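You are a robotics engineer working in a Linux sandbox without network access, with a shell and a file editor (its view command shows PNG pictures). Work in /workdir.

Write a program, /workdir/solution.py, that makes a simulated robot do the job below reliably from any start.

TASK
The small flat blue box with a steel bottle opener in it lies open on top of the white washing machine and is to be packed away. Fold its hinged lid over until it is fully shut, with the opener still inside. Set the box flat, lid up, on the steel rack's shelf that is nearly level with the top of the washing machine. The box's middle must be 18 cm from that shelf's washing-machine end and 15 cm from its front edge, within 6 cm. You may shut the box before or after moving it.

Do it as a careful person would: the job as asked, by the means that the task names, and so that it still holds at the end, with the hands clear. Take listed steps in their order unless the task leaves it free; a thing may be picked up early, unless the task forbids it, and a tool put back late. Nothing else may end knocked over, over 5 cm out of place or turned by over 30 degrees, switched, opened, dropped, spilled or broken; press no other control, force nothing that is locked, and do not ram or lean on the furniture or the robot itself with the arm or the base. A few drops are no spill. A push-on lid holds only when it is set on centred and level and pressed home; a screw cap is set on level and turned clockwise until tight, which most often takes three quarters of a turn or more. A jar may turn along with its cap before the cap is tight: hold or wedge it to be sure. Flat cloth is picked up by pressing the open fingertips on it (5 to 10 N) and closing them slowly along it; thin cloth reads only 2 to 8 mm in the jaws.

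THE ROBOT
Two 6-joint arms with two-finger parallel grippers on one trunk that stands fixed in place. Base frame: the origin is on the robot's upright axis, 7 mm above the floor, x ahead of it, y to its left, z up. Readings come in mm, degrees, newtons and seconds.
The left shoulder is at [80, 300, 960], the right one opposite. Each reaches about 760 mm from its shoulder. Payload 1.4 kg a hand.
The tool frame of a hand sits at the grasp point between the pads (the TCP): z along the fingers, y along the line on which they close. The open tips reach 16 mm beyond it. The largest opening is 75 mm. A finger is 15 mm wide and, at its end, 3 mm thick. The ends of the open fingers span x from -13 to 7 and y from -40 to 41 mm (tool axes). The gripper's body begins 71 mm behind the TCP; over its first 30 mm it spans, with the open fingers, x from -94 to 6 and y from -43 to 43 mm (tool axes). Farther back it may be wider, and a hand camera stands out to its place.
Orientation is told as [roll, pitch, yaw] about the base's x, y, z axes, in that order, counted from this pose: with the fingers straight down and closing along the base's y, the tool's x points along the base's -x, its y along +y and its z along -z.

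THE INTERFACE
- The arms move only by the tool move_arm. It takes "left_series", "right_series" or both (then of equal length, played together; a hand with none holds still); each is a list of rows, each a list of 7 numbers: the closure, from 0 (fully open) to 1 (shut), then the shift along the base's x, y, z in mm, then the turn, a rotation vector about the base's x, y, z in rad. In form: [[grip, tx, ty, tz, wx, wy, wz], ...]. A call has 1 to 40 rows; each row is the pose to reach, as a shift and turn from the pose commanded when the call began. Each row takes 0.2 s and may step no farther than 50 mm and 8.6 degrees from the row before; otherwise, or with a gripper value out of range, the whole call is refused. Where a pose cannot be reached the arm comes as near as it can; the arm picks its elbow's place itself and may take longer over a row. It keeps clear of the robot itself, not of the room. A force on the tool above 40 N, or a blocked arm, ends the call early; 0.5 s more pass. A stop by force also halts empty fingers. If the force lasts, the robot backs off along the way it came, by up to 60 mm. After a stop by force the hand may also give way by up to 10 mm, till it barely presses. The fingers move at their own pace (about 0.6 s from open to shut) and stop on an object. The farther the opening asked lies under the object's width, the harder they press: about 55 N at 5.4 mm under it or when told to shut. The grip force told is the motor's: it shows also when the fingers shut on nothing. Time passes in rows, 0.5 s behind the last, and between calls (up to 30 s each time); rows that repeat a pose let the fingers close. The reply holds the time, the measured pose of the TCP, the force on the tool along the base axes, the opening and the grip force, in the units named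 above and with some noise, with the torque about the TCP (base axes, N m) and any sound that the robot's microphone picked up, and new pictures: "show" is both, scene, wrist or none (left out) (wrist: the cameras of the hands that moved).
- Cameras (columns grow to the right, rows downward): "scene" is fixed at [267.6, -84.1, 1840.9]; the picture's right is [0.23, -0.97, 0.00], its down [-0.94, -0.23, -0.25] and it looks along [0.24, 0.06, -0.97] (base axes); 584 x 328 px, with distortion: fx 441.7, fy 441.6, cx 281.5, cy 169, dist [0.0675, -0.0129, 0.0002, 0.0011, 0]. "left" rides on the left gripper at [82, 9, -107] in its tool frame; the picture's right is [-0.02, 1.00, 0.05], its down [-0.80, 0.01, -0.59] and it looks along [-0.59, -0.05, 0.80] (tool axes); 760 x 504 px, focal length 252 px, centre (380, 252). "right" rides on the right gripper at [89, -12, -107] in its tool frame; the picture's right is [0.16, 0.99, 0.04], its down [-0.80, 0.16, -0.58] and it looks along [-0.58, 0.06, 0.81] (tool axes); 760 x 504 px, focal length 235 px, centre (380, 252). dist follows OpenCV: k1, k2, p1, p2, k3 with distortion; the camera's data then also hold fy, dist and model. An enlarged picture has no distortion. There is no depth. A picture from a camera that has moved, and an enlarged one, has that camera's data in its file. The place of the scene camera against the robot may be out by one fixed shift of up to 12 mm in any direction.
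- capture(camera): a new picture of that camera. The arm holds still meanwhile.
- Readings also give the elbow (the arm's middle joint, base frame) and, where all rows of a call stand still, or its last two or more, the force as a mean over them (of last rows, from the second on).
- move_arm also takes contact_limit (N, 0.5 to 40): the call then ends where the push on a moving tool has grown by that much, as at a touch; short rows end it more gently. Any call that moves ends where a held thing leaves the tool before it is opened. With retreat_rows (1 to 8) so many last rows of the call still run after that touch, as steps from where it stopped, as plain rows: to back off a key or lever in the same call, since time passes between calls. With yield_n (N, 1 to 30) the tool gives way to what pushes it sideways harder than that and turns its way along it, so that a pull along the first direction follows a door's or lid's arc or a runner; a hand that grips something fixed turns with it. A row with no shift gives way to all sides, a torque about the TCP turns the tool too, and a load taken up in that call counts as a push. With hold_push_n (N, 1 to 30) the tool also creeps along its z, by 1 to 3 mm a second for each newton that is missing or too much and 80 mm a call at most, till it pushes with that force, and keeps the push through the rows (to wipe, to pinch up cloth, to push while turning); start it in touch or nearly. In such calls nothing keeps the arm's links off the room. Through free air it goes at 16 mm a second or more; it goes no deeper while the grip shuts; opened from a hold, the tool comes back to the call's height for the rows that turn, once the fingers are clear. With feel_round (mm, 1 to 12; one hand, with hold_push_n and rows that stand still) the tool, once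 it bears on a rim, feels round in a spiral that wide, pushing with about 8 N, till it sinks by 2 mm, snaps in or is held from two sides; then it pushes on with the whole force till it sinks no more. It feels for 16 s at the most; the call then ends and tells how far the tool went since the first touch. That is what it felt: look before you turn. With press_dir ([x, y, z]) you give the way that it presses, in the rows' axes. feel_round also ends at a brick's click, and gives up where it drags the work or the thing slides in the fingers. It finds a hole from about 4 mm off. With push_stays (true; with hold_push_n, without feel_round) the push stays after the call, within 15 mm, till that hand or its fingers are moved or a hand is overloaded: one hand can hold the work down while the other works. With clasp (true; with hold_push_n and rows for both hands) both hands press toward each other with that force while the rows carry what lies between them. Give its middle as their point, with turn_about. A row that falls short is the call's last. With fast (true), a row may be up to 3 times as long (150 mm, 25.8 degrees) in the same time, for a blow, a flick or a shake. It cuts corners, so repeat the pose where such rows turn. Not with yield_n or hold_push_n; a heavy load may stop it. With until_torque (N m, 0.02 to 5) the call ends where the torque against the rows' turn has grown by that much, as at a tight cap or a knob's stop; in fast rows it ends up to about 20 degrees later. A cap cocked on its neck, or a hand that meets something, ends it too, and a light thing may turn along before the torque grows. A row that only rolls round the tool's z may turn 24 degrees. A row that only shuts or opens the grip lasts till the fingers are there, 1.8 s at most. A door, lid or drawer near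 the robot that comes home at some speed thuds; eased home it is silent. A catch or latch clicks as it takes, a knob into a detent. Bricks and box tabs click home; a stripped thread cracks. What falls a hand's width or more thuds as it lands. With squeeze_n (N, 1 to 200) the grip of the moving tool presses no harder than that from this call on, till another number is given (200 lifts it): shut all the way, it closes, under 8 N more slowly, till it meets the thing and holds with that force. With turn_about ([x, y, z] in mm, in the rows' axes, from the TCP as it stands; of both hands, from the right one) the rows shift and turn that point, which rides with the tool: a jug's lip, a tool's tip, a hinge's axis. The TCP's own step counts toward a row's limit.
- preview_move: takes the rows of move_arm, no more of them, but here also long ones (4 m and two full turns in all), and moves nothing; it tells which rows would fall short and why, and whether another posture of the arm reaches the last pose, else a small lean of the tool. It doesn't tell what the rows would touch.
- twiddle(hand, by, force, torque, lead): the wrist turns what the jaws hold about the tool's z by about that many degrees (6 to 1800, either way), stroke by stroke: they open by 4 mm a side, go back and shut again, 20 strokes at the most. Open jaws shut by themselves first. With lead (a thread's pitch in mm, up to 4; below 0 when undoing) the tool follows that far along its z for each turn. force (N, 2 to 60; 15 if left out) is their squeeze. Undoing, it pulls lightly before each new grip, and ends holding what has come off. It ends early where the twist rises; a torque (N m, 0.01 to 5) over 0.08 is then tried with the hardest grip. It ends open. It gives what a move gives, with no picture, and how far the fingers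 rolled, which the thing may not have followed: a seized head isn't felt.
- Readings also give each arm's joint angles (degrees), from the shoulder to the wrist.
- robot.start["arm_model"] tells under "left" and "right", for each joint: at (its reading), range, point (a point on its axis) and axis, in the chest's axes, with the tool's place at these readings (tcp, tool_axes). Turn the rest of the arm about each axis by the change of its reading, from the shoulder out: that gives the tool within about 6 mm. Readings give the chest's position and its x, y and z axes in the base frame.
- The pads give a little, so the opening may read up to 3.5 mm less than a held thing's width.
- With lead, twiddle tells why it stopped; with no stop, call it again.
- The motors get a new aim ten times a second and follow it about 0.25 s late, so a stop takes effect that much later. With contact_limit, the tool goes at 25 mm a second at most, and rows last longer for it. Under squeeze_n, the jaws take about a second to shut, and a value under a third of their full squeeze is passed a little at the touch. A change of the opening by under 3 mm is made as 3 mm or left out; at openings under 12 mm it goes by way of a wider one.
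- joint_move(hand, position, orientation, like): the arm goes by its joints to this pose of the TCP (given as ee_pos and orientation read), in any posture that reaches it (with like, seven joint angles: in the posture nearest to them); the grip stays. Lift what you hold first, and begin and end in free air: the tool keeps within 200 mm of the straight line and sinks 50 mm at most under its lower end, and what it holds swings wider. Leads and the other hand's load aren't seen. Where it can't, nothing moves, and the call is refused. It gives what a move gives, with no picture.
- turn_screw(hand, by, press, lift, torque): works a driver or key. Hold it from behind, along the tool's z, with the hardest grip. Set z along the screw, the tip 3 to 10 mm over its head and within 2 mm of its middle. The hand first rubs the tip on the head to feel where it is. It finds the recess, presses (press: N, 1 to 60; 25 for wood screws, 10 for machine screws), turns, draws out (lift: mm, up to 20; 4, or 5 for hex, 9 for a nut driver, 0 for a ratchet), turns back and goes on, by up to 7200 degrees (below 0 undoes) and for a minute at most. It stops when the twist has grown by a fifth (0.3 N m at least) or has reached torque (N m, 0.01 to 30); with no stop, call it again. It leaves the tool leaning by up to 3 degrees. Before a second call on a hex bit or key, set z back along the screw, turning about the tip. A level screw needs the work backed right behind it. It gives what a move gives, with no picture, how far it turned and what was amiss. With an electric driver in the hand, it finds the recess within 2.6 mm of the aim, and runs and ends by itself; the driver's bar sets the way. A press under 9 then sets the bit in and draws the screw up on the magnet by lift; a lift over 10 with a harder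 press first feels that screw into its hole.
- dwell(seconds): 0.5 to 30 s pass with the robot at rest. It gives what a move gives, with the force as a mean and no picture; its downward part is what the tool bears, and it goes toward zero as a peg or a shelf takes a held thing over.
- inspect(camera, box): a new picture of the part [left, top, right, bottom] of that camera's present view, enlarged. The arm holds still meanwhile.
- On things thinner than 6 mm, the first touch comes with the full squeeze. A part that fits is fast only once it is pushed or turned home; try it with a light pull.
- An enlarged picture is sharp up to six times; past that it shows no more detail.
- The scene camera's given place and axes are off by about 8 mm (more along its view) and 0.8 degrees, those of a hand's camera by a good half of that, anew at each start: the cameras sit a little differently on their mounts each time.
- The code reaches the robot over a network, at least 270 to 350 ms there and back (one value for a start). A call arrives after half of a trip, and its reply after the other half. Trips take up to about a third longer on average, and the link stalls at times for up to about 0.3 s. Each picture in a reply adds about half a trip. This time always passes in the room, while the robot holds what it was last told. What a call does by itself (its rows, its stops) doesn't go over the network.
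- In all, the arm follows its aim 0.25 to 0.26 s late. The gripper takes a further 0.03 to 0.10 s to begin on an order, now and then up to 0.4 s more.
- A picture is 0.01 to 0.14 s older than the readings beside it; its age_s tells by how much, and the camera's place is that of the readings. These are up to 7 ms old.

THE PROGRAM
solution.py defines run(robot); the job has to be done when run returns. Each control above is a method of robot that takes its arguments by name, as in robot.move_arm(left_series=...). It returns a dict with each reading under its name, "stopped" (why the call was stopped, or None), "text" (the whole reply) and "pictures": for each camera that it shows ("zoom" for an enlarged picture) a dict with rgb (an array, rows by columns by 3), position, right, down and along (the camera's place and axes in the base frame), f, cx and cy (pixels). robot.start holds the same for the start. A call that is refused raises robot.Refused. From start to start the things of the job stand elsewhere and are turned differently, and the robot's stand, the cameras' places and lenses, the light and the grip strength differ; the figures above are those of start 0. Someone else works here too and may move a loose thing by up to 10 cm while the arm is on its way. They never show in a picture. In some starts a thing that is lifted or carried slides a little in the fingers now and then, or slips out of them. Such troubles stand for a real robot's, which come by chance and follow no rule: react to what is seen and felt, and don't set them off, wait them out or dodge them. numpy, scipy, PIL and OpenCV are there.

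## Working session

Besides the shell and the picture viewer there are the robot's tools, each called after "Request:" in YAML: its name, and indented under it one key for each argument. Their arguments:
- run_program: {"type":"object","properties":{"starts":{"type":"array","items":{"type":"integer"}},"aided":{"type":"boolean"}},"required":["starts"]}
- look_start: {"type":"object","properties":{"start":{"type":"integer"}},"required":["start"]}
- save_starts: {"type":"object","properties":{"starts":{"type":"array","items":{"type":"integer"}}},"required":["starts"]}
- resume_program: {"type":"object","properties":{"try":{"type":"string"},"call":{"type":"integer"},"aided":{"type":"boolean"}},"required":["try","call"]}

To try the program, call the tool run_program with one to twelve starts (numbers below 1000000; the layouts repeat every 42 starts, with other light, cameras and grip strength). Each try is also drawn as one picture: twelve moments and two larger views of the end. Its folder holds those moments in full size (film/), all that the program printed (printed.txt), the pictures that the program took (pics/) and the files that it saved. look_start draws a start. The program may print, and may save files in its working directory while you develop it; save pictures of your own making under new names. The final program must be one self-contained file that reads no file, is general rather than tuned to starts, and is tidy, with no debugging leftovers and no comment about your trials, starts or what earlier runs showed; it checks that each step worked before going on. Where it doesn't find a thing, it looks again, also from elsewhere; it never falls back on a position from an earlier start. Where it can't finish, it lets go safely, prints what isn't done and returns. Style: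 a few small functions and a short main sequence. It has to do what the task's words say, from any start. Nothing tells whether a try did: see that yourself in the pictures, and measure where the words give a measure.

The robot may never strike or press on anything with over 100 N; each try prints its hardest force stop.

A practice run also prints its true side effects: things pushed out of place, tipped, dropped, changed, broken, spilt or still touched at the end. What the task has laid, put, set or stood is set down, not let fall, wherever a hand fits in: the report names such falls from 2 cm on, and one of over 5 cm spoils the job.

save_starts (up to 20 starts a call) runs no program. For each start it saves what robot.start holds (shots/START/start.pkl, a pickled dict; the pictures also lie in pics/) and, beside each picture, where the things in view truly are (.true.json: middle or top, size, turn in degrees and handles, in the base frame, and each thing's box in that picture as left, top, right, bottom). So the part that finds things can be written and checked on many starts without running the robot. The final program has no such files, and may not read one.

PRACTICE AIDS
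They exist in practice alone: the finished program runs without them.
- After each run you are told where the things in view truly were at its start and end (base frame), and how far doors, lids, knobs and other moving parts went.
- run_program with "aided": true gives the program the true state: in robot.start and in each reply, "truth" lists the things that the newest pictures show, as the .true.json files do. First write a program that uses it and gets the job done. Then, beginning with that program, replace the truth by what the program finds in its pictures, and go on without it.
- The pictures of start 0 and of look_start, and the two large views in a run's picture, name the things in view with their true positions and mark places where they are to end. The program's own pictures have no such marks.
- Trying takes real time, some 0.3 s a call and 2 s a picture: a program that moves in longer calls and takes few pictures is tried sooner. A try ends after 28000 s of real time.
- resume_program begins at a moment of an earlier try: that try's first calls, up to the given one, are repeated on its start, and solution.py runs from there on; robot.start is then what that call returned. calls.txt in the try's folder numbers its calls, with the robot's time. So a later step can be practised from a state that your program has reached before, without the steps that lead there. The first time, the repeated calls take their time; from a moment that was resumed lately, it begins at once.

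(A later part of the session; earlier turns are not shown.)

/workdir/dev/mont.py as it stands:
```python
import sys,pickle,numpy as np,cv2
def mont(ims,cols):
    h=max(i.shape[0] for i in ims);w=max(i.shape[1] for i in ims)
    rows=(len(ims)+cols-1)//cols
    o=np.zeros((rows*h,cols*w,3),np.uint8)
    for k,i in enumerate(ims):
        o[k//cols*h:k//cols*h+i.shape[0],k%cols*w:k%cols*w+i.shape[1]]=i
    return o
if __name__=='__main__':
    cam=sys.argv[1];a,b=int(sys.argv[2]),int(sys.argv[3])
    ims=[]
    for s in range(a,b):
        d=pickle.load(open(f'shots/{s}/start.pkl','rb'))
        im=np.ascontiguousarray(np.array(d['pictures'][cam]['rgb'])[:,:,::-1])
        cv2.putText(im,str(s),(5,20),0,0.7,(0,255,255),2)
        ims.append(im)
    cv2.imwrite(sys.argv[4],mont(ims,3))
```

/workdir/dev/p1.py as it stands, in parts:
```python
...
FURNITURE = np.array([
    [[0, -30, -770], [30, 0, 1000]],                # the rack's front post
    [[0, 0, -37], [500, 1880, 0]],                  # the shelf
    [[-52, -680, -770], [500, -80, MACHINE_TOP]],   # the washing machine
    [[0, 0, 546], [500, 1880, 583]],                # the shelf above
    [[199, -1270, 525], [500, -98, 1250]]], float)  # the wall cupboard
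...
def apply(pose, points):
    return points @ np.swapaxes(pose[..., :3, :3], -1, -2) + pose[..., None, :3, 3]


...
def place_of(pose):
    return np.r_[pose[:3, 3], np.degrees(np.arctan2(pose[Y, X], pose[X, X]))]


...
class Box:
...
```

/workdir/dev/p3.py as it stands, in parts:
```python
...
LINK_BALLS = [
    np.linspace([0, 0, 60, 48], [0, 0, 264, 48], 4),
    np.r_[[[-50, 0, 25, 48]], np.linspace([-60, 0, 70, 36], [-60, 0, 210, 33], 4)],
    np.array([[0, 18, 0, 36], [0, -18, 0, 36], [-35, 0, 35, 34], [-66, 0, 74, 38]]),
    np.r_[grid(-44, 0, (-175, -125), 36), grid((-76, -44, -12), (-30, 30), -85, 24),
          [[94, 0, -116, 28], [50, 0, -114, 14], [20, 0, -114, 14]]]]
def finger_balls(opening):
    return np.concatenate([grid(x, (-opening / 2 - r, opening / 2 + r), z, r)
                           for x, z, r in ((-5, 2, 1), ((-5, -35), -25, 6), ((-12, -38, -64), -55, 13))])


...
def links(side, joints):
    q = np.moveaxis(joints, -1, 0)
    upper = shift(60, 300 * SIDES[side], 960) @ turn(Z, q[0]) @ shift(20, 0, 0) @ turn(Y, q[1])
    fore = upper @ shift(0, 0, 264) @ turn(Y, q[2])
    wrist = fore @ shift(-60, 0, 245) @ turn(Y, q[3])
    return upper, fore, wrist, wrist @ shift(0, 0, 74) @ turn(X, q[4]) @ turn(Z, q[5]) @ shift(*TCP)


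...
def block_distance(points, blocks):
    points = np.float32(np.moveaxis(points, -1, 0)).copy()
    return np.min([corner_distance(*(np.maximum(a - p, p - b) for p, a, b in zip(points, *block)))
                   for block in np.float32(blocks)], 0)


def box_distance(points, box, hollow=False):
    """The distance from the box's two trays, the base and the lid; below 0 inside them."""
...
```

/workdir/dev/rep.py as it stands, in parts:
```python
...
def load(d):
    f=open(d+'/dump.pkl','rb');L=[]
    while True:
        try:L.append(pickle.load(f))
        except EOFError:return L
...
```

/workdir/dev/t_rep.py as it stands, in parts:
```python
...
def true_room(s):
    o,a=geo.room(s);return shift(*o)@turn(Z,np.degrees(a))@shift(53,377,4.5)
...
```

```bash
cd /workdir/dev && cat p4.py plog.py build.sh
```

```text
# ---------------------------------------------------------------- acting

BRISK, STEADY, SLOW = 36, 20, 12    # top speeds, in mm a row
BOX_WEIGHT = 2.5                    # N


class Arm:
    def __init__(self, robot, side):
        self.robot, self.side, self.reply = robot, side, robot.start
        self.aim, self.opening, self.clicked = self.joints, 75, False
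        self.misread = np.eye(4)    # the hand's pose as it is read, in the true hand's frame

    @property
    def joints(self):
        return joints_of(self.side, self.reply)

    @property
    def tool(self):
        return tool_pose(self.side, self.joints)

    @property
    def width(self):
        return self.reply[self.side + "_gripper_width"]

    def send(self, postures):
        postures = np.clip(postures, LIMITS[0] + 1, LIMITS[1] - 1)
        start, tools = tool_pose(self.side, self.aim), tool_pose(self.side, postures)
        turns = Rotation.from_matrix((tools @ inv(start))[:, :3, :3]).as_rotvec()
        rows = np.c_[np.full(len(tools), 1 - self.opening / 75), (tools - start)[:, :3, 3], turns]
        self.reply, self.aim = self.robot.move_arm(**{self.side + "_series": rows.tolist()}), postures[-1]
        self.clicked |= "click" in str(self.reply.get("heard"))
        log_move(self, postures)  #D
        if self.reply["stopped"] or "out of reach" in self.reply["text"]:
            self.aim = self.joints
            raise Setback(f"the {self.side} arm stopped short ({self.reply['stopped'] or 'out of reach'})")

    def follow(self, path, speed):
        """Goes along a path of postures, easing in and out of every call."""
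        path = along(np.r_[[self.aim], path], np.linspace(0, 1, 500))
        steps = norm(np.diff(tool_pose(self.side, path), axis=0) * [200, 200, 200, 1], axis=(1, 2))
        lengths = np.r_[0, np.cumsum(np.maximum(steps, 5 * abs(np.diff(path, axis=0)).max(1)))]
        calls = int(1.6 * lengths[-1] / speed / 38) + 1
        rows = int(1.6 * lengths[-1] / speed / calls) + 2
        eased = np.sin(np.linspace(0, np.pi / 2, rows + 1)[1:]) ** 2
        for call in range(calls):
            self.send(np.transpose([np.interp((call + eased) / calls * lengths[-1], lengths, q) for q in path.T]))

    def settle(self, posture, within=3):
        """Aims beyond a posture till the soft joints are there."""
        for _ in range(4):
            if norm((self.tool - tool_pose(self.side, posture)) * [60, 60, 60, 1]) < within:
                break
            self.send([posture + (self.aim - self.joints).clip(-8, 8)])

    def posture_for(self, tool):
        """The readings at which the hand truly has this pose, as nearly as the joints allow."""
        def miss(joints):
            return ((tool_pose(self.side, joints) - tool @ self.misread) * [30, 30, 30, 1]).ravel()
        guess, (low, high) = joints_for(self.side, tool), LIMITS + [[2], [-2]]
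        guess = np.where(np.isnan(guess), self.joints, guess).clip(low + 1, high - 1)
        return least_squares(miss, guess, bounds=(low, high)).x

    def reach(self, tool):
        posture = self.posture_for(tool)
        self.follow([posture], SLOW)
        self.settle(posture)

    def grip(self, opening):
        self.opening = opening
        self.send([self.aim] * 4)

    def let_go(self, opening):
        """Relaxes, opens and draws straight back."""
        self.follow([self.joints], SLOW)
        self.grip(opening)
        tool = self.tool @ inv(self.misread)
        self.follow([self.posture_for(tool @ shift(0, 0, -back)) for back in (STANDOFF / 2, STANDOFF)], SLOW)

    def strain(self, postures, point, force):
        """How far beyond postures to aim, so that a point of the hand pulls upward with a force."""
        def height(joints):
            return (tool_pose(self.side, joints) @ shift(*point))[..., Z, 3] / 1000
        postures = np.asarray(postures)[..., None, :]
        levers = (height(postures + np.eye(6)) - height(postures)) / np.radians(1)
        return np.degrees(force * levers / STIFFNESS)


class Job:
    """The robot and what it knows of the room and the box."""

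    def __init__(self, robot):
        self.robot, self.arms = robot, {side: Arm(robot, side) for side in SIDES}
        (_, self.room, self.scene_error), *_ = find_room(robot.start)
        self.box, self.transfers = None, None
        with suppress(Setback):
            self.box = search_box([self.scene_outline(robot.start, "scene")], self.room, None)[0].box
        log_room(self)  #D

    def scene_outline(self, reply, camera):
        """The outline in a picture of the scene camera, set right by what the room has shown."""
        picture, fix = shot(reply, camera), inv(self.scene_error)
        picture.update({name: fix[:3, :3] @ picture[name] for name in ("right", "down", "along")},
                       position=apply(fix, picture["position"])[0], errors=picture["errors"] / 2)
        return Outline(picture, self.room)

    def hand_outline(self, side):
        return Outline(shot({**self.arms[side].reply, **self.robot.capture(camera=side)}, side), self.room)

    def travel(self, side, posture, opening):
        arm = self.arms[side]
        widest, arm.opening = max(arm.opening, opening), opening
        path = find_route(arm.joints, posture, lambda joints: arm_risk(self.room, side, joints, widest, self.box),
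                          [30, 35, 40, 40, 30, 40])
        arm.follow(path[1:], BRISK)

    def park(self, *sides):
        for side in sides:
            parked = PARKED * [SIDES[side], 1, 1, 1, 1, 1]
            if norm(self.arms[side].aim - parked) > 10:
                self.travel(side, parked, self.arms[side].opening)

    def bring(self, side, tool, opening):
        """Brings one hand to a pose, with the other arm out of the way."""
        self.park(*SIDES.keys() - {side})
        self.travel(side, joints_for(side, tool), opening)
        return self.arms[side]

    def latched(self):
        return any(arm.clicked for arm in self.arms.values())

    def off_goal(self):
        return norm((inv(self.room) @ self.box.pose)[:3, 3] - GOAL)


def scene_close_up(job):
    """The box's outline in an enlarged scene picture."""
    outline = job.scene_outline(job.robot.capture(camera="scene"), "scene")
    corners = outline.pixels.min(0) - 40, outline.pixels.max(0) + 40
    frame = np.clip(corners, 0, outline.picture["rgb"].shape[1::-1]).astype(int)
    return job.scene_outline(job.robot.inspect(camera="scene", box=frame.ravel().tolist()), "zoom")


def look_from_afar(job, spot):
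    view = plan_stroke(job.room, [job.box], spot[None, None], tip=np.array([0, 0, 240]))
    if view.risk >= 1:
        raise Setback("no hand can look there")
    job.bring(view.side, view.tools[0], 0)
    return job.hand_outline(view.side)


def find_box(job):
    """Looks for the box with the scene camera and a hand's, from more places if need be."""
    job.park(*SIDES)
    outlines, spots = [], list(apply(job.room, np.array([GOAL + [0, 0, 70], [110, -240, 140], [220, -40, 110]])))
    if job.box:
        spots.insert(0, job.box.pose[:3, 3] + [0, 0, 70])
    with suppress(Setback):
        outlines.append(scene_close_up(job))
        sighting, lead = search_box(outlines, job.room, job.box)
        log_box(job, f"scene lead {lead:.2f}", sighting)  #D
        if sighting.match > 0.7:
            job.box = sighting.box
            spots.insert(0, job.box.pose[:3, 3] + [0, 0, 70])
    for spot in spots:
        with suppress(Setback):
            sighting, lead = search_box([look_from_afar(job, spot)] + outlines, job.room, job.box)
            log_box(job, f"afar lead {lead:.2f}", sighting)  #D
            if sighting.match > 0.4 and sighting.stray < 0.05 and lead > 0.1:
                job.box = sighting.box
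                return
    raise Setback("the box is not to be found")


def look_closely(job, arm):
    """Finds the box in the camera of a hand that is about to touch it."""
    last, sighting = job.box, track_box(job.hand_outline(arm.side), job.box)
    log_box(job, "close", sighting)  #D
    if sighting.match < 0.35 or sighting.stray > 0.05:
        raise Setback("the box doesn't look as it should")
    job.box, arm.misread = sighting.box, inv(arm.tool) @ sighting.error @ arm.tool
    if not job.box.is_like(last):
        raise Setback("the box has moved")


def begin_stroke(job, stroke):
    """Brings the shut hand to a stroke's start. Gives the arm and the poses for the box as it is."""
    if stroke.risk >= 1.5:
        raise Setback("the lid is out of reach")
    planned = job.box.pose
    arm = job.bring(stroke.side, stroke.tools[0], 0)
    look_closely(job, arm)
    return arm, job.box.pose @ inv(planned) @ stroke.tools


def swing_lid(job, angle, ends_at):
    arm, tools = begin_stroke(job, plan_swing(job.room, job.box, angle))
    arm.reach(tools[0])
    path = [arm.posture_for(tool) for tool in tools]
    arm.follow(path[1:], SLOW)
    arm.follow(path[-2::-1], STEADY)
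    job.box = replace(job.box, lid=ends_at)
    look_closely(job, arm)


def press_lid(job):
    """Presses the folded lid harder and harder till its catch clicks."""
    arm, (above, near) = begin_stroke(job, plan_press(job.room, job.box))
    arm.reach(near)
    touch = arm.posture_for(shift(0, 0, -15) @ near)
    arm.follow([touch + arm.strain(touch, FINGERTIPS, -4)], SLOW)
    touch = arm.joints
    with suppress(Setback):
        for force in range(8, 45, 4):
            if not job.latched():
                arm.follow([touch + arm.strain(touch, FINGERTIPS, -force)], STEADY)
                log("force", force) if job.latched() else 0  #D
    arm.follow([touch, arm.posture_for(above)], STEADY)
    if not job.latched():
        raise Setback("the catch has not clicked")
    job.box = replace(job.box, lid=0)
    look_closely(job, arm)


def choose_leg(job):
    """The best leg for which there is a clear path."""
    for leg in job.transfers.next_legs(job.box)[:12]:
        with suppress(Setback):
            leg.path = plan_carry(job.room, leg.side, leg.grasp, job.box, leg.target)
            log_leg(job, leg)  #D
            return leg
    raise Setback("no grasp gets the box to its place")


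def holds(arm, grasp):
    return 20 < arm.width < 40 if grasp.on_lid else 0.8 < arm.width < 10


def check_grip(arm, grasp):
    if not holds(arm, grasp):
        raise Setback("the box is not in the jaws")


def convey(job, arm, leg):
    """Grips the box, carries it to the leg's target and lowers it till it stands.
    Where the arm is stopped on the way, it puts the box back."""
    grasp, start = leg.grasp, replace(job.box, lid=WIDE_OPEN)
    held = inv(grasp.tool(start)) @ start.pose
    middle = apply(held, np.array([0, 25, 50]))[0]
    path = np.array([arm.posture_for(tool) for tool in tool_pose(leg.side, leg.path)])
    aims = path + arm.strain(path, middle, BOX_WEIGHT)
    arm.grip(0)
    check_grip(arm, grasp)
    log_true(job, "gripped", job.box)  #D
    try:
        arm.follow([arm.posture_for(grasp.tool(start)), aims[0]], SLOW)
        arm.settle(path[0], 6)
        check_grip(arm, grasp)
        log_true(job, "lifted", lifted(job.box), arm, path[0])  #D
        arm.follow(aims[2:], STEADY)
        log_true(job, "over", lifted(leg.target), arm, path[-1])  #D
        check_grip(arm, grasp)
        job.box = leg.target
    except Setback:
        arm.grip(0)
        job.box = replace(start, pose=shift(0, 0, -LIFT) @ arm.tool @ held)
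        check_grip(arm, grasp)
        arm.follow(aims[norm(path - arm.joints, axis=1).argmin()::-1], STEADY)
        job.box = start
    down = arm.posture_for(grasp.tool(job.box))
    arm.follow([down + arm.strain(down, middle, -1)], SLOW)
    log_true(job, "down", job.box, arm, down)  #D


def carry_box(job):
    """Takes the box one leg of its way."""
    leg = choose_leg(job)
    arm = job.bring(leg.side, leg.grasp.tool(job.box, STANDOFF), leg.grasp.opening)
    for back in (STANDOFF / 2, 0):
        look_closely(job, arm)
        arm.reach(leg.grasp.tool(job.box, back))
    try:
        convey(job, arm, leg)
    finally:
        arm.let_go(leg.grasp.opening)
    look_closely(job, arm)


def move_box(job):
    """Does the next thing that gets the box nearer to its place."""
    job.transfers = job.transfers or Transfers(job.room, job.box.size)

    def cost(box):
        return min([leg.cost for leg in job.transfers.next_legs(box)], default=99)

    if job.box.lid < STAYS_OPEN:
        risk = plan_swing(job.room, job.box, WIDE_OPEN).risk
        if risk < 1 and cost(replace(job.box, lid=WIDE_OPEN)) + risk + 0.1 < cost(job.box):
            return swing_lid(job, WIDE_OPEN, WIDE_OPEN)
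    carry_box(job)


def next_step(job):
    """The step to take next, and what is left to do; None when the job is done."""
    if job.box.lid > FALLS_SHUT:
        return fold_lid if job.off_goal() < 35 and shutting_risk(job.room, job.box) < 1.5 else move_box
    if job.off_goal() > 55:
        return move_box
    return None if job.latched() else press_lid


def fold_lid(job):
    swing_lid(job, FALLS_SHUT, 2)


def run(robot):
    robot = log_robot(robot)  #D
    job, step = Job(robot), find_box
    for _ in range(24):
        try:
            step(job)
            step = next_step(job)
        except Setback as setback:
            print(f"Looking again: {setback}.")
            if log_setback(setback): return  #D
            step = find_box
        if not step:
            break
    with suppress(Setback):
        job.park(*SIDES)
    print("Not done" if step else "Done")


# ---- dev logging
np.set_printoptions(suppress=True, linewidth=220, precision=1)
LOG = open("log.txt", "w")
STATE = {}
def log(*a): print(*a, file=LOG, flush=True)
class LogRobot:
    def __init__(self, r): self.r = r; self.start = r.start; self.Refused = r.Refused; self.n = 0; self.see(r.start)
    def see(self, r):
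        for t in r.get("truth") or []: STATE[t["name"]] = t
    def __getattr__(self, name):
        def f(**k):
            r = getattr(self.r, name)(**k); self.n += 1; self.see(r); STATE["n"] = self.n; STATE["t"] = r.get("time", STATE.get("t"))
            return r
        return f
def log_robot(r): return LogRobot(r)
def tbox():
    b = STATE.get("lunch box")
    if not b: return None
    k = max(b["size"]) / 204
    return Box(level([*b["centre"][:2], b["centre"][2] - 21 * k, b["yaw"]]), k, STATE["lunch box lid"]["now"])
def terr(box):
    t = tbox()
    if t is None: return ""
    d = place_of(box.pose) - place_of(t.pose); d[3] = wrap(d[3])
    return f"ERR {d} size {100*(box.size-t.size):.1f} lid {box.lid-t.lid:.1f} tilt {STATE['lunch box'].get('tilt')}"
import pickle
DUMP = open("dump.pkl", "wb")
def log_setback(s):
    log("SETBACK", str(s)[:120]); STATE["sb"] = STATE.get("sb", 0) + 1
    return STATE["sb"] >= 4
def log_move(arm, rows):
    r = arm.reply
    pickle.dump((STATE["n"], arm.side, rows, arm.joints, arm.opening, tbox() and vars(tbox()), arm.width, STATE.get('lunch box', {}).get('tilt'), r.get('heard')), DUMP); DUMP.flush()
    extra = [l for l in r["text"].splitlines() if not l.startswith(("left_", "right_", "time", "chest", "truth", "left joints", "right joints", "stop", "heard"))]
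    log(f"  {STATE['n']} t{r['time']:.0f} {arm.side[0]} n{len(rows)} lag {(arm.tool - tool_pose(arm.side, arm.aim))[:3, 3]} dq {arm.joints - arm.aim} F {np.array(r[arm.side + '_wrist_force']).round()} w {arm.width}", r.get("heard", ""), (r["stopped"] or "")[:110], str(extra)[:300] if extra else "")
def log_room(job): log("room", place_of(job.room), "box", job.box and (place_of(inv(job.room) @ job.box.pose), terr(job.box)))
def log_box(job, tag, s):
    log(STATE.get("n"), tag, place_of(inv(job.room) @ s.box.pose), f"size {s.box.size:.3f} lid {s.box.lid:.0f} match {s.match:.2f} stray {s.stray:.2f}", terr(s.box))
def log_leg(job, l): log("LEG", l.side, "lid" if l.grasp.on_lid else "wall", np.array(l.grasp.point), f"{l.cost:.2f}", place_of(inv(job.room) @ l.target.pose), "q", joints_for(l.side, l.grasp.tool(job.box)))
def log_true(job, tag, box, arm=None, q=None):
    if tbox() is not None and tag in ("lifted", "over"):
        job.robot.capture(camera=arm.side)
    log(STATE.get("n"), tag, terr(box), "" if arm is None else (arm.tool - tool_pose(arm.side, q))[:3, 3])
#!/bin/bash
# build.sh [final]
cd /workdir/dev
if [ "$1" = final ]; then cat p1.py p2.py p2b.py p3.py p4.py | grep -v '#D$' > ../solution.py
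else cat p1.py p2.py p2b.py p3.py p4.py plog.py > ../solution.py; fi
python -c "compile(open('../solution.py').read(),'s','exec')"
```

```bash
cd /workdir/dev && cat looks.py t_track.py rep.py t_mask.py show.py lg; ls; ls ../runs | tail -30; ls ../shots | wc -l
```

```text
# hand pictures of aided runs with joints and true box
from rep import *
import json
def looks(d):
    s=int(d.split('start')[1]);L=load(d);out=[]
    def pic(f):
        p={k:np.array(v) if isinstance(v,list) else v for k,v in json.load(open(f[:-4]+'.json')).items()};p['rgb']=cv2.imread(f)[...,::-1].copy();return p
    st=geo.start(s%42) if s>=120 else geo.start(s)
    for side in SIDES:
        F=sorted(glob.glob(f'{d}/pics/*_{side}.png'));q0=joints_of(side,st)
        mount=apply(inv(tool_pose(side,q0)),pic(F[0])['position'])[0]
        M=[l for l in L if l[1]==side and l[5]]
        if not M: continue
        P=np.array([apply(tool_pose(side,l[3]),mount)[0] for l in M])
        for f in F[1:]:
            p=pic(f);i=norm(P-p['position'],axis=1).argmin()
            out.append(dict(name=d.split('/')[-1]+':'+f.split('/')[-1][:-4],s=s,side=side,pic=shot({'pictures':{side:p},side+'_gripper_width':M[i][4],side+'_joint angles':np.insert(M[i][3]*np.where([1,0,0,0,1,1],-SIDES[side],1)+[0,0,0,0,90,0],2,0)},side),q=M[i][3],opening=M[i][4],box=Box(**M[i][5]),n=M[i][0]))
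    return out
from looks import *
def one(l):
    room=true_room(l['s']);p=l['pic'];b=l['box'];rng=np.random.default_rng(l['n']);T=tool_pose(l['side'],l['q'])
    try:o=Outline(p,room)
    except Setback: return l['name'],None
    ref=fit_box([o],b,[3,3,2,1,.002,1]);out=[]
    def rel(S): return inv(S.error@S.box.pose)@T
    for k in range(4):
        d=np.r_[rng.normal(0,[8,8,4,3])] if k<2 else np.r_[rng.uniform(30,100)*np.array([np.cos(a:=rng.uniform(0,7)),np.sin(a)]),rng.normal(0,4),rng.uniform(-25,25)]
        t=time.time();S=track_box(o,Box(b.pose@level(d),b.size+rng.normal(0,.007),b.lid))
        out.append([norm((rel(S)-rel(ref))[:3,3]),norm((S.box.pose-b.pose)[:2,3]),S.match,S.stray,time.time()-t])
    return l['name'],np.array(out),ref.match
if __name__=='__main__':
    Ls=[l for a in sys.argv[1:] for d in sorted(glob.glob(f'/workdir/runs/{a}_*')) for l in looks(d)]
    Ls=[l for l in Ls if min(abs((z:=(inv(true_room(l['s']))@l['box'].pose)[2,3])),abs(z-70))<5 and 15<box_distance(tool_pose(l['side'],l['q'])[None,:3,3],l['box'])[0]<110]
    R=Pool(2).map(one,Ls);print([r[0] for r in R if r[1] is None]);R=[r for r in R if r[1] is not None]
    A=np.array([r[1] for r in R]);print(len(R))
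    for nm,a in (('near',A[:,:2]),('moved',A[:,2:])): print(nm,*np.percentile(a.reshape(-1,5),[0,5,50,95,100],axis=0).T)
    for r in R:
        if r[1][:,0].max()>12: print(r[0],round(r[2],2),*r[1][:,:3].T)
# rep.py RUNPREFIX [-v starts] : compact summary
import sys,glob,re,pickle
from t_plan import *
def load(d):
    f=open(d+'/dump.pkl','rb');L=[]
    while True:
        try:L.append(pickle.load(f))
        except EOFError:return L
if __name__=='__main__':
  for d in sorted(glob.glob(f'/workdir/runs/{sys.argv[1]}_*'),key=lambda d:int(d.split('start')[1])):
    s=int(d.split('start')[1]);T=open(d+'/log.txt').read().splitlines();L=load(d)
    room=np.array(re.search(r'\[(.*?)\]',T[0])[1].split(),float)
    b=L[-1][5] if L else None
    print(s,'roomerr',(room-place_of(true_room(s))).round(1),'end',b and place_of(inv(true_room(s))@b['pose']).round(),b and b['lid'],'legs',[l.split()[1][0]+l.split()[2] for l in T if l.startswith('LEG')],'min match',min([float(m) for l in T if 'close' in l for m in re.findall(r'match (\S+)',l)],default=0))
    for a,c in zip(L,L[1:]):
        if not (a[5] and c[5]): continue
        dp=place_of(inv(a[5]['pose'])@c[5]['pose']);dl=c[5]['lid']-a[5]['lid']
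        held=lambda e:e[4]==0 and e[6]>.8
        if not held(a) and not held(c) and (norm(dp[:3])>6 or abs(dp[3])>4): print('   moved free at call',c[0],dp.round(),'lid',round(dl))
        if held(a) and not held(c) and (norm(dp[:3])>10 or abs(dp[3])>6): print('   at release',c[0],dp.round(),'tilt',a[7])
        if held(a) and held(c) and abs(c[7]-a[7])>4: print('   tilt',c[0],a[7],c[7])
        if c[8] and c[8]!='click': print('   heard',c[0],c[8])
    print('  ',[l for l in T if l.startswith('force')],end='\n') if '-f' in sys.argv else 0
from looks import *
from mont import mont
ims=[]
for name in sys.argv[1:]:
    run=name.split(':')[0];l=[l for l in looks('/workdir/runs/'+run) if l['name'].startswith(name) or name.endswith('#%d'%(l['n']+1))][0];p=l['pic']
    im=p['rgb'][...,::-1].copy();o=Outline(p,true_room(l['s']))
    S=fit_box([o],l['box'],[10,10,3,3,.002,2])
    for P in p['fingers']+list(replace(S.box,pose=S.error@S.box.pose).points(*SHELLS)):
        P=P[(P-p['position'])@p['along']>15]
        cv2.polylines(im,[cv2.convexHull(np.int32(project(p,P)))],True,(0,255,0),1)
    for u in o.pixels: cv2.circle(im,tuple(u.astype(int)),2,(0,0,255),-1)
    cv2.putText(im,f'{name} {S.match:.2f}',(3,20),0,.7,(0,255,255))
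    ims.append(cv2.resize(im,(500,332),interpolation=cv2.INTER_AREA))
cv2.imwrite('m1.png',mont(ims,3))
# show.py COLS WIDTH RUN:pattern ...   (RUN may be left out after the first)
import cv2,glob,sys
from mont import mont
cols=int(sys.argv[1]);w=int(sys.argv[2]);ims=[]
for pat in sys.argv[3:]:
    if ':' in pat: run,pat=pat.split(':')
    for f in sorted(glob.glob(f'/workdir/runs/{run}/{pat}' if '/' in pat else f'/workdir/runs/{run}/pics/{pat}*.png')):
        im=cv2.imread(f);im=cv2.resize(im,(w,int(im.shape[0]*w/im.shape[1])),interpolation=cv2.INTER_AREA)
        cv2.putText(im,f.split('/')[3][4:]+' '+f.split('/')[-1][:-4],(3,14),0,.5,(0,255,255));ims.append(im)
cv2.imwrite('/workdir/dev/m1.png',mont(ims,cols))
#!/bin/bash
sed -E 's/ +/ /g; s/\[ /[/g; s/ size -?[0-9.]+ lid (-?[0-9.]+) tilt/ \1 t/; s/([0-9])\.[0-9]?([] ])/\1\2/g' | cut -c1-170
R.pkl
X.npy
body.py
build.sh
cal016.pkl
e1.py
e2.py
e3.py
geo.py
k2.py
kin.py
lg
looks.py
m1.png
m2.png
mont.py
ov.py
p1.py
p2.py
p2_old.py
p2b.py
p3.py
p4.py
plog.py
rect.py
rep.py
room.log
show.py
t_a.py
t_blue.py
t_box.py
t_cal.py
t_hand.py
t_m.py
t_mask.py
t_ov.py
t_plan.py
t_plan2.py
t_rep.py
t_rep2.py
t_room.py
t_room2.py
t_room3.py
t_track.py
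t_white.py
tr.py
v1.py
v2.py
v3.py
004_start1
004_start15
004_start2
005_start17
006_start0
007_start0
008_start0
009_start0
010_start0
014_start5
015_start0
015_start1
015_start2
015_start3
015_start4
015_start6
016_start0
016_start2
016_start3
016_start4
016_start6
016_start7
017_start10
017_start11
017_start12
017_start13
017_start14
017_start2
017_start8
017_start9
120
```

```bash
cd /workdir/dev && cat t_plan.py t_plan2.py t_room3.py; for s in 10 14 12 2; do echo == $s; grep -v '^  ' ../runs/017_start$s/log.txt | ./lg; done
```

```text
import os;os.environ['OMP_NUM_THREADS']=os.environ['OPENBLAS_NUM_THREADS']='1'
exec(compile(''.join(open(f).read() for f in ('p1.py','p2.py','p2b.py','p3.py')),'sol','exec'))
import geo,time,sys
from multiprocessing import Pool
np.set_printoptions(suppress=True,linewidth=200,precision=2)
def true_room(s):
    o,a=geo.room(s);return shift(*o)@turn(Z,np.degrees(a))@shift(53,377,4.5)
def true_box(s):
    T=geo.truth(s);b=T['lunch box'];k=b['size'][0]/204
    return Box(level([*b['centre'][:2],b['centre'][2]-21*k,b['yaw']]),k,T['lunch box lid']['now'])
exec(open('t_plan.py').read())
def gname(g): return ('lid' if g.on_lid else 'wall')
def route(room,side,a,b,op,box):
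    f=lambda q:arm_risk(room,side,q,op,box)
    try: return f'{f(find_route(a,b,f,[30,35,40,40,30,40])).max():.1f}'
    except Setback: return 'NOROUTE'
def one(s):
    t=time.time();room,box=true_room(s),true_box(s);T=Transfers(room,box.size)
    park=lambda side:PARKED*[SIDES[side],1,1,1,1,1]
    out=f'{s}'
    box=replace(box,lid=105)
    for k in range(4):
        legs=T.next_legs(box)
        for i,l in enumerate(legs[:8]):
            try: path=plan_carry(room,l.side,l.grasp,box,l.target);break
            except Setback: pass
        else: out+=' NO CARRY';break
        held=inv(l.grasp.tool(box))@box.pose;B=replace(box,pose=tool_pose(l.side,path)@held);P=(inv(room)@B.pose)[:,:3,3]
        p=place_of(inv(room)@l.target.pose)
        out+=f' | #{i} {l.cost:.1f} {l.side[0]} {gname(l.grasp)} a{arm_risk(room,l.side,path,20).max():.1f} b{box_risk(room,B).max():.1f} x{P[:,0].min():.0f} {str(p.round().astype(int).tolist()).replace(" ","")}'
        box=l.target
        if norm(p[:3]-GOAL)<25 and shutting_risk(room,box)<1: out+=f' shut {shutting_risk(room,box):.1f}';break
    return out+f' ({time.time()-t:.0f}s)'
if __name__=='__main__':
    for o in Pool(2).imap(one,map(int,sys.argv[1:]) if sys.argv[1:] else range(42)): print(o,flush=True)
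exec(open('t_room.py').read().split("def one")[0])
import pickle
def one(s):
    t=time.time();best,sc,views=find_room(geo.start(s)['pictures']);t=time.time()-t
    ref=fit_room(views,true_room(s))
    return s,place_of(inv(true_room(s))@best[1]).round(1),sc,place_of(inv(true_room(s))@ref[1]).round(1),round(ref[0]),t,best
if __name__=='__main__':
    R=Pool(2).map(one,map(int,sys.argv[1:]) if sys.argv[1:] else range(120));pickle.dump(R,open('R.pkl','wb'))
    for r in R:
        m=r[1]
        if sys.argv[1:] or norm(m[:2])>18 or abs(m[3])>1.3 or r[4]>max(r[2])+25: print(*r[:5])
    for k in (1,3): e=np.array([r[k] for r in R]);print(np.median(e,0).round(1),e.std(0).round(1),np.median(abs(e-np.median(e,0)),0).round(1))
    print(np.mean([r[5] for r in R]),np.percentile([max(r[2]) for r in R],[0,10,50]))
== 10
room [442 127 783 3] box (array([213.3, -188.9, 70.9, 176]), 'ERR [8 33 -2 176] 2 t 0')
5 scene lead 0.02 [212 -187 71 177] size 1.172 lid 75 match 0.43 stray 0.00 ERR [7 34 -1 176] 2 t 0
8 afar lead 0.15 [198 -209 73 -177] size 1.185 lid 11 match 0.35 stray 0.03 ERR [-5 11 0 -177] -60 t 0
10 afar lead 0.11 [218 -209 71 -177] size 1.192 lid 105 match 0.47 stray 0.00 ERR [14 12 -1 -178] 32 t 0
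LEG right lid [70 -35 57] 3.36 [250 70 0 -165] q [7 18 97 -1 -4 13]
15 close [216 -183 74 -165] size 1.192 lid 105 match 0.49 stray 0.00 ERR [10 38 1 -166] 32 t 0
SETBACK the box has moved
19 scene lead 0.02 [212 -187 71 177] size 1.172 lid 75 match 0.43 stray 0.00 ERR [7 34 -1 176] 2 t 0
22 afar lead 0.06 [209 -215 78 -177] size 1.184 lid 11 match 0.37 stray 0.00 ERR [6 6 5 -178] -60 t 0
27 afar lead 0.14 [217 -210 71 -177] size 1.189 lid 105 match 0.50 stray 0.00 ERR [14 11 -1 -178] 32 t 0
LEG right lid [70 -35 57] 3.36 [250 70 0 -165] q [7 18 97 -1 -4 13]
32 close [148 -126 73 -159] size 1.189 lid 105 match 0.53 stray 0.00 ERR [-60 92 0 -160] 33 t 0
SETBACK the box has moved
36 scene lead 0.00 [211 -214 71 -179] size 1.177 lid 2 match 0.43 stray 0.00 ERR [7 7 -1 -179] -69 t 0
39 afar lead 0.09 [210 -211 73 -179] size 1.181 lid 5 match 0.50 stray 0.00 ERR [7 10 0 -179] -66 t 0
44 afar lead 0.11 [218 -209 71 -177] size 1.192 lid 105 match 0.47 stray 0.00 ERR [14 12 -1 -178] 32 t 0
LEG right lid [70 -35 57] 3.36 [250 70 0 -165] q [7 18 97 -1 -4 13]
49 close [215 -183 74 -166 ] size 1.192 lid 105 match 0.48 stray 0.00 ERR [10 39 1 -166] 32 t 0
SETBACK the box has moved
53 scene lead 0.05 [213 -213 71 -178] size 1.186 lid 2 match 0.49 stray 0.00 ERR [9 8 -1 -178] -70 t 0
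56 afar lead 0.03 [210 -214 78 -177 ] size 1.193 lid 11 match 0.36 stray 0.00 ERR [7 7 5 -177] -60 t 0
61 afar lead 0.07 [217 -188 72 177] size 1.173 lid 74 match 0.37 stray 0.00 ERR [12 34 -1 177] 2 t 0
66 afar lead 0.49 [201 -224 68 0] size 1.011 lid 72 match 0.87 stray 0.00 ERR [-1 -2 -4 0] 0 t 0
LEG left lid [-77 -15 57] 4.55 [30 -285 70 -0] q [-44 48 61 11 -51 -6]
71 close [200 -220 69 0] size 1.011 lid 72 match 0.95 stray 0.00 ERR [-2 0 -3 0] 0 t 0
75 close [199 -219 70 1] size 1.011 lid 72 match 0.89 stray 0.00 ERR [-3 1 -2 0] -0 t 0
78 gripped ERR [0 7 -2 5] -0 t 0 
82 lifted ERR [13 9 15 5] 0 t 2 [-1 1 -2]
84 over ERR [15 -4 30 4] 0 t 4 [-0 4 -10]
85 down ERR [24 -13 -5 4] 0 t 1 [1 -0 -6]
89 close [48 -290 68 -4] size 1.192 lid 106 match 0.94 stray 0.00 ERR [41 -18 -4 0] 0 t 0
LEG right lid [-77 -15 57] 2.52 [150 155 0 45] q [55 14 134 -58 56 -15]
94 close [52 -294 66 -6] size 1.192 lid 107 match 0.88 stray 0.00 ERR [46 -21 -6 -1] 1 t 0
96 close [54 -298 64 -4] size 1.191 lid 108 match 0.97 stray 0.00 ERR [48 -25 -8 -0] 2 t 0
99 gripped ERR [59 -14 -10 3] 2 t 1 
102 lifted ERR [68 -17 -12 3] 0 t 1 [0 -0 -1]
106 over ERR [59 39 -11 4] 0 t 5 [-4 -0 -1]
107 down ERR [57 38 -9 5] 0 t 4 [-3 0 -3 ]
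111 close [137 141 -3 45] size 1.192 lid 106 match 0.84 stray 0.00 ERR [46 22 -6 7] 1 t 0
116 close [112 127 -5 40] size 1.192 lid 106 match 0.59 stray 0.00 ERR [23 6 -8 2 ] 0 t 0
121 close [114 101 -8 38] size 1.191 lid 0 match 0.72 stray 0.00 ERR [26 -18 -11 0] -2 t 0
SETBACK no grasp gets the box to its place
== 14
room [315 238 770 3] box (array([172 , -235 , 70.1, 154]), 'ERR [4 2 -5 0] 2 t 0')
5 scene lead 0.35 [171 -236 70 153] size 1.052 lid 73 match 0.88 stray 0.00 ERR [4 0 -5 0] 1 t 0
8 afar lead 0.54 [166 -232 74 153] size 1.049 lid 73 match 0.78 stray 0.00 ERR [-1 4 -0 0] 1 t 0
LEG left lid [70 -35 57] 3.68 [160 70 0 -150] q [-43 0 124 -10 -11 -24]
13 close [176 -231 74 155 ] size 1.049 lid 72 match 0.84 stray 0.07 ERR [9 6 -1 1] 0 t 0
SETBACK the box doesn't look as it should
17 scene lead 0.35 [171 -236 70 153] size 1.051 lid 72 match 0.89 stray 0.00 ERR [4 0 -5 0] 1 t 0
20 afar lead 0.58 [166 -232 74 153] size 1.048 lid 73 match 0.79 stray 0.00 ERR [-1 4 -0 0] 1 t 0
LEG left lid [70 -35 57] 3.68 [160 70 0 -150] q [-43 0 124 -10 -11 -24]
25 close [176 -231 74 155] size 1.048 lid 72 match 0.84 stray 0.07 ERR [8 6 -1 1] 0 t 0
SETBACK the box doesn't look as it should
29 scene lead 0.33 [171 -236 70 153] size 1.052 lid 72 match 0.89 stray 0.00 ERR [4 0 -5 0] 1 t 0
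32 afar lead 0.58 [166 -232 74 153] size 1.048 lid 73 match 0.78 stray 0.00 ERR [-1 4 -0 0] 1 t 0
LEG left lid [70 -35 57] 3.68 [160 70 0 -150] q [-43 0 124 -10 -11 -24]
37 close [177 -231 74 155] size 1.048 lid 72 match 0.84 stray 0.07 ERR [9 6 -1 1] 0 t 0
SETBACK the box doesn't look as it should
41 scene lead 0.35 [172 -236 70 153] size 1.052 lid 73 match 0.86 stray 0.00 ERR [4 0 -5 0] 1 t 0
44 afar lead 0.59 [166 -232 74 153] size 1.049 lid 73 match 0.78 stray 0.00 ERR [-1 4 -0 0] 1 t 0
LEG left lid [70 -35 57] 3.68 [160 70 0 -150] q [-43 0 123 -10 -11 -24]
49 close [177 -230 74 155 ] size 1.049 lid 72 match 0.86 stray 0.07 ERR [9 6 -1 1] 0 t 0
SETBACK the box doesn't look as it should
== 12
room [295 271 774 47] box (array([155.6, -235.9, 69.9, -155]), 'ERR [1 2 0 0] -0 t 0')
4 scene lead 0.04 [170 -240 70 -155] size 1.160 lid 3 match 0.49 stray 0.00 ERR [14 10 1 0] -72 t 0
7 afar lead 0.54 [158 -235 70 -156] size 1.024 lid 76 match 0.88 stray 0.00 ERR [2 4 1 -0] 0 t 0
13 close [154 -236 70 -157 ] size 1.024 lid 75 match 0.91 stray 0.00 ERR [0 1 0 -1 ] 0 t 0
18 close [153 -237 70 -158] size 1.024 lid 104 match 0.78 stray 0.00 ERR [0 -0 1 -2 ] -1 t 0
LEG left wall [55 -64 28] 3.89 [120 -195 70 -165] q [-25 37 83 56 -45 -96 ]
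24 close [155 -233 70 -154] size 1.024 lid 104 match 0.85 stray 0.00 ERR [-0 4 1 1] -0 t 0
27 close [155 -232 71 -152] size 1.024 lid 103 match 0.81 stray 0.00 ERR [-1 4 2 3] -1 t 0
30 gripped ERR [-0 4 1 3] -1 t 1 
33 lifted ERR [2 9 4 10] 0 t 3 [-1 0 -0]
35 over ERR [6 3 9 4] 0 t 4 [-4 0 -5]
36 down ERR [2 6 -1 4] 0 t 1 [-1 -2 1]
40 close [117 -190 70 -165] size 1.024 lid 105 match 0.79 stray 0.00 ERR [-2 6 1 3] -0 t 0
LEG left wall [-99 -25 28] 2.09 [150 155 0 -135] q [11 30 98 16 31 27]
43 close [118 -196 70 -165] size 1.024 lid 106 match 0.94 stray 0.00 ERR [3 3 1 3] 0 t 0
46 close [118 -198 70 -165] size 1.024 lid 106 match 0.93 stray 0.00 ERR [4 1 1 3] 1 t 0
SETBACK the left arm stopped short (stopped in row 1 (left hand): the arm was blocked (forearm on something outside); the comman
54 scene lead 0.36 [153 -171 70 -172] size 1.027 lid 105 match 0.90 stray 0.00 ERR [4 2 0 -0] 0 t 0
57 afar lead 0.40 [155 -166 71 -172] size 1.027 lid 105 match 0.83 stray 0.00 ERR [1 7 2 -0] 0 t 0
LEG left wall [-99 -25 28] 1.76 [150 155 0 -135] q [17 39 82 30 37 39]
62 close [153 -170 71 -169] size 1.027 lid 106 match 0.85 stray 0.00 ERR [3 2 2 2] 1 t 0
66 close [152 -171 70 -168 ] size 1.027 lid 106 match 0.96 stray 0.00 ERR [4 1 1 4] 1 t 0
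72 gripped ERR [2 -3 1 4] 1 t 0 
74 lifted ERR [5 -10 15 8] 0 t 3 [-1 1 -5 ]
76 over ERR [7 1 21 6] 0 t 2 [-0 -3 -7]
77 down ERR [3 1 0 4] 0 t 0 [-0 -3 8]
81 close [152 153 0 -135] size 1.024 lid 106 match 0.92 stray 0.00 ERR [5 2 1 3] 0 t 0
83 close [144 151 1 -135] size 1.024 lid 106 match 0.86 stray 0.00 ERR [1 -4 1 3] 0 t 0
89 close [142 148 1 -135] size 1.024 lid 2 match 0.48 stray 0.00 ERR [2 -8 2 3] -0 t 0
91 close [140 161 1 -135 ] size 1.024 lid 2 match 0.68 stray 0.00 ERR [-8 -0 2 4] -1 t 0
force 8
98 close [139 165 2 -134] size 1.024 lid -1 match 0.57 stray 0.00 ERR [-11 1 3 5 ] -1 t 0
== 2
room [430 -65 778 -4] box (array([188.7, -221.2, 70.5, -140]), 'ERR [5 0 1 -1] 1 t 0')
5 scene lead 0.65 [184 -220 70 -139] size 1.083 lid 76 match 0.90 stray 0.00 ERR [0 1 1 -0] 1 t 0
7 afar lead 0.93 [182 -221 73 -139] size 1.082 lid 76 match 0.93 stray 0.00 ERR [-1 0 4 -0] 1 t 0
LEG right lid [77 -15 57] 3.55 [250 205 0 -135] q [-24 20 102 -1 -50 -39]
9 close [175 -229 76 -139 ] size 1.082 lid 75 match 0.86 stray 0.00 ERR [-8 -6 6 0] -0 t 0
12 close [173 -229 78 -138] size 1.083 lid 75 match 0.87 stray 0.00 ERR [-10 -6 8 1 ] -0 t 0
15 gripped ERR [-2 -7 7 -4 ] -0 t 0 
19 lifted ERR [-15 -13 13 -1 ] 0 t 2 [-0 0 -5]
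22 over ERR [4 23 32 -1] 0 t 4 [-4 -6 -8]
23 down ERR [-6 13 -0 -2] 2 t 0 [2 -3 13]
27 close [249 191 3 -132] size 1.083 lid 105 match 0.97 stray 0.00 ERR [-7 -0 4 0] 0 t 0
LEG left wall [55 -64 28] 1.47 [150 155 0 135] q [-23 62 49 45 -29 -63]
32 close [251 186 4 -131] size 1.083 lid 103 match 0.74 stray 0.00 ERR [-6 -5 4 1] -1 t 0
38 close [252 184 5 -130] size 1.083 lid 103 match 0.74 stray 0.00 ERR [-5 -7 5 1] -1 t 0
41 gripped ERR [-7 -7 4 1] -1 t 1 
44 lifted ERR [-2 -12 13 3] 58 t 3 [0 1 2]
47 over ERR [2 -9 10 1] 70 t 6 [-1 5 -1]
48 down ERR [-7 -4 -3 2] 70 t 2 [9 1 11]
52 close [151 170 1 135] size 1.082 lid 105 match 0.32 stray 0.00 ERR [5 19 2 -2] 102 t 0
SETBACK the box doesn't look as it should
56 scene lead 0.38 [151 148 0 137] size 1.107 lid 2 match 0.95 stray 0.00 ERR [4 -2 1 -0] -0 t 0
59 afar lead 0.48 [144 153 3 137] size 1.102 lid 2 match 0.94 stray 0.00 ERR [-2 2 4 -0] -0 t 0
64 close [150 149 4 138] size 1.102 lid 3 match 0.70 stray 0.00 ERR [3 -1 4 0] 0 t 0
force 16
72 close [151 150 4 138] size 1.102 lid 1 match 0.76 stray 0.00 ERR [4 -0 5 1] 0 t 0
```

```bash
cd /workdir/dev && sed -n '/^32 close/,/^48 down/p' ../runs/017_start2/log.txt | ./lg; sed -n '/^43 close/,/^54 scene/p' ../runs/017_start12/log.txt | sed -E 's/ +/ /g' | cut -c1-260; cat > t_d.py <<'E'
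from rep import *
d='/workdir/runs/'+sys.argv[1];s=int(d.split('start')[1]);room=true_room(s);a,b=map(int,sys.argv[2:4])
for n,side,rows,q,op,bx,w,tilt,heard in load(d):
    if a<=n<=b:
        box=Box(**bx);fr=links(side,q);balls=LINK_BALLS+[finger_balls(op)]
        C=[apply(fr[min(i,3)],B[:,:3]) for i,B in enumerate(balls)]
        g=[(box_distance(c,box)-B[:,3]).min().round() for c,B in zip(C,balls)]
        f=[(block_distance(apply(inv(room),c),FURNITURE)-B[:,3]).min().round() for c,B in zip(C,balls)]
        print(n,side,'q',q.round(),'box',place_of(inv(room)@box.pose).round(),box.lid,'tilt',tilt,'gapbox',np.array(g),'furn',np.array(f))
E
python t_d.py 017_start2 38 47; python t_d.py 017_start12 42 52
```

```text
32 close [251 186 4 -131] size 1.083 lid 103 match 0.74 stray 0.00 ERR [-6 -5 4 1] -1 t 0
 33 t140 l n6 lag [0 -3 10] dq [-0 -0 -1 1 0 -0 ] F [0 -0 2] w 44 ['head pan, tilt: [-3.4, 42]']
 34 t141 l n1 lag [-0 -5 6] dq [-0 -0 -0 0 0 -0] F [6 -4 1] w 44 ['head pan, tilt: [-3.4, 42]']
 35 t142 l n1 lag [-1 -3 1] dq [-0 -0 0 -0 0 0 ] F [-6 2 0] w 44 ['head pan, tilt: [-3.4, 42]']
 36 t144 l n1 lag [2 -2 3] dq [0 -0 -0 0 0 0] F [8 -5 1] w 44 ['head pan, tilt: [-3.4, 42]']
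 37 t145 l n1 lag [1 -0 0 ] dq [0 0 -0 0 0 0] F [-3 2 -0] w 44 ['head pan, tilt: [-3.4, 42]']
38 close [252 184 5 -130] size 1.083 lid 103 match 0.74 stray 0.00 ERR [-5 -7 5 1] -1 t 0
 39 t148 l n6 lag [1 -1 5] dq [-0 -0 -0 0 -0 0 ] F [-12 6 0] w 44 ['head pan, tilt: [-3.4, 42]']
 40 t149 l n1 lag [0 -1 4] dq [-0 -0 0 -0 -0 0] F [-11 5 0] w 44 ['head pan, tilt: [-3.4, 42]']
 41 t152 l n4 lag [3 -3 7 ] dq [-0 -0 0 -0 -0 -0 ] F [-6 3 1] w 2 ['head pan, tilt: [-3.4, 42]']
41 gripped ERR [-7 -7 4 1] -1 t 1 
 42 t155 l n11 lag [-20 4 -37] dq [-0 2 0 3 0 1 ] F [-6 2 -6] w 2 ['head pan, tilt: [-3.4, 42]']
 43 t156 l n1 lag [-19 5 -35] dq [-0 2 1 2 0 1 ] F [11 -6 -3] w 7 ['head pan, tilt: [-3.4, 42]']
44 lifted ERR [-2 -12 13 3] 58 t 3 [0 1 2]
 45 t162 l n26 lag [-21 7 -32] dq [-0 2 1 3 -1 0] F [2 -0 -5] w 2 ['head pan, tilt: [-3.4, 42]']
 46 t168 l n26 lag [-4 12 -15] dq [0 0 1 0 -3 0] F [-10 1 -4] w 2 ['head pan, tilt: [-3.4, 42]']
47 over ERR [2 -9 10 1] 70 t 6 [-1 5 -1]
 48 t172 l n10 lag [11 -1 16] dq [0 -1 -1 -0 0 0] F [3 1 2] w 2 ['head pan, tilt: [-3.4, 42]']
48 down ERR [-7 -4 -3 2] 70 t 2 [9 1 11]
43 close [ 118.7 -196.5 70.5 -165.9] size 1.024 lid 106 match 0.94 stray 0.00 ERR [3.1 3.5 1.3 3.2] size 0.4 lid 0.7 tilt 0
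 44 t182 l n7 lag [-2.4 0.3 2.2] dq [ 0.1 -0.8 0.8 -0.2 0.1 0.4] F [-6. -1. -1.] w 44.6 
 45 t183 l n1 lag [-1.4 -0.2 2. ] dq [ 0. -0.5 0.4 0.1 0.1 0.3] F [-6. -2. -0.] w 44.6 
46 close [ 118. -198.6 70.2 -165.7] size 1.024 lid 106 match 0.93 stray 0.00 ERR [4.2 1.6 1.1 3.4] size 0.4 lid 1.3 tilt 0
 47 t186 l n6 lag [-1.2 8. 14.6] dq [ 1. -2. 0.1 0.7 0.3 0.2] F [-8. 0. 2.] w 44.6 ['the left forearm leant on something, up to 15 N']
 48 t187 l n1 lag [ 2.9 17.3 30.7] dq [ 2. -3.9 0.1 0.5 0.2 0.4] F [-12. 2. 4.] w 44.6 ['the left forearm leant on something, up to 21 N']
 49 t188 l n1 lag [ 9.1 25.6 46.5] dq [ 2.8 -5.6 -0.2 0. 0.2 0.4] F [-19. -0. 7.] w 44.6 ['the left forearm leant on something, up to 29 N']
 50 t190 l n1 lag [16.5 37.4 65.9] dq [ 4. -7.7 -0.6 -0.2 0. 0.3] F [-1. 2. 1.] w 44.6 stopped in row 1 (left hand): the arm was blocked (forearm on something outside); the commanded pose is now th ['the left forearm leant on something, up to 35 N', 'hardest p
SETBACK the left arm stopped short (stopped in row 1 (left hand): the arm was blocked (forearm on something outside); the comman
 51 t195 l n24 lag [ 1.6 -4.6 -6.5] dq [-0.3 0.5 0.9 -1. 0.8 0.3] F [ 2. 5. -0.] w 44.6 ['hardest press of base, trunk or arm so far: 35 N']
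 52 t201 l n24 lag [ 0.3 -1.3 -4.2] dq [ 0.6 -0.3 1.2 -1. 1.1 1. ] F [0. 2. 1.] w 44.6 ['hardest press of base, trunk or arm so far: 35 N']
54 scene lead 0.36 [ 153.5 -171.2 70. -172.2] size 1.027 lid 105 match 0.90 stray 0.00 ERR [ 4.3 2.2 0.8 -0.1] size 0.7 lid 0.1 tilt 0
39 left q [-25.  62.  49.  46. -31. -66.] box [ 262.  189.   -2. -133.] 105.0 tilt 0 gapbox [357. 224. 111.  55.   4.] furn [240. 137. 111.  52.  41.]
40 left q [-25.  62.  50.  45. -31. -66.] box [ 262.  189.   -2. -133.] 105.0 tilt 0 gapbox [357. 220. 110.  49.  -2.] furn [240. 139. 113.  47.  35.]
41 left q [-25.  62.  50.  45. -31. -66.] box [ 264.  189.   -1. -133.] 105.0 tilt 1 gapbox [357. 221. 112.  51.  -5.] furn [240. 139. 113.  49.  41.]
42 left q [-24.  60.  50.  50. -30. -63.] box [ 246.  199.    8. -135.] 105.0 tilt 6 gapbox [346. 226. 100.  59.   5.] furn [234. 145. 119.  64.  59.]
43 left q [-24.  58.  50.  49. -30. -63.] box [ 254.  199.   17. -133.] 105.0 tilt 12 gapbox [357. 237. 117.  70.  17.] furn [229. 150. 123.  67.  81.]
45 left q [-11.  36.  89.  21.  -0. -14.] box [ 173.  204.   23. -177.] 34.4 tilt 10 gapbox [326. 150.  72. -19.   3.] furn [219. 156. 206. 102.  81.]
46 left q [-7. 58. 50. 48. 28. 33.] box [152. 161.  27. 133.] 34.4 tilt 6 gapbox [235. 113.  85. -22.  -1.] furn [223. 166. 210.  85.  73.]
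42 left q [ 17.  20. 101.  27.  34.  32.] box [ 118. -201.   69. -169.] 105.0 tilt 0 gapbox [316. 270. 200. 102.  40.] furn [ 72.  35.  94. 120.  74.]
44 left q [14. 28. 95. 26. 34. 29.] box [ 118. -201.   69. -169.] 105.0 tilt 0 gapbox [308. 236. 171.  68.  16.] furn [ 62.  31. 108.  93.  50.]
45 left q [14. 29. 94. 27. 33. 28.] box [ 118. -201.   69. -169.] 105.0 tilt 0 gapbox [307. 233. 169.  65.  14.] furn [ 59.  30. 111.  89.  47.]
47 left q [12. 31. 93. 23. 33. 26.] box [ 118. -201.   69. -169.] 105.0 tilt 0 gapbox [305. 218. 159.  51.   5.] furn [ 51.  23. 113.  69.  39.]
48 left q [12. 31. 93. 22. 32. 26.] box [ 118. -201.   69. -169.] 105.0 tilt 0 gapbox [304. 218. 161.  51.   6.] furn [ 50.  22. 113.  67.  41.]
49 left q [12. 32. 93. 22. 32. 26.] box [ 118. -201.   69. -169.] 105.0 tilt 0 gapbox [304. 217. 160.  51.   6.] furn [ 49.  21. 113.  65.  41.]
50 left q [12. 31. 92. 22. 32. 26.] box [ 118. -201.   69. -169.] 105.0 tilt 0 gapbox [305. 221. 165.  55.  10.] furn [ 51.  24. 114.  69.  45.]
51 left q [ 55.  27. 102.  31.  20.  15.] box [ 153. -174.   69. -172.] 105.0 tilt 0 gapbox [321. 366. 339. 272. 267.] furn [ 78.  56. 200. 112.  69.]
52 left q [101. -10. 121.  59.   1.   1.] box [ 153. -174.   69. -172.] 105.0 tilt 0 gapbox [342. 475. 528. 416. 464.] furn [134.  79.  96. 161. 168.]
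```

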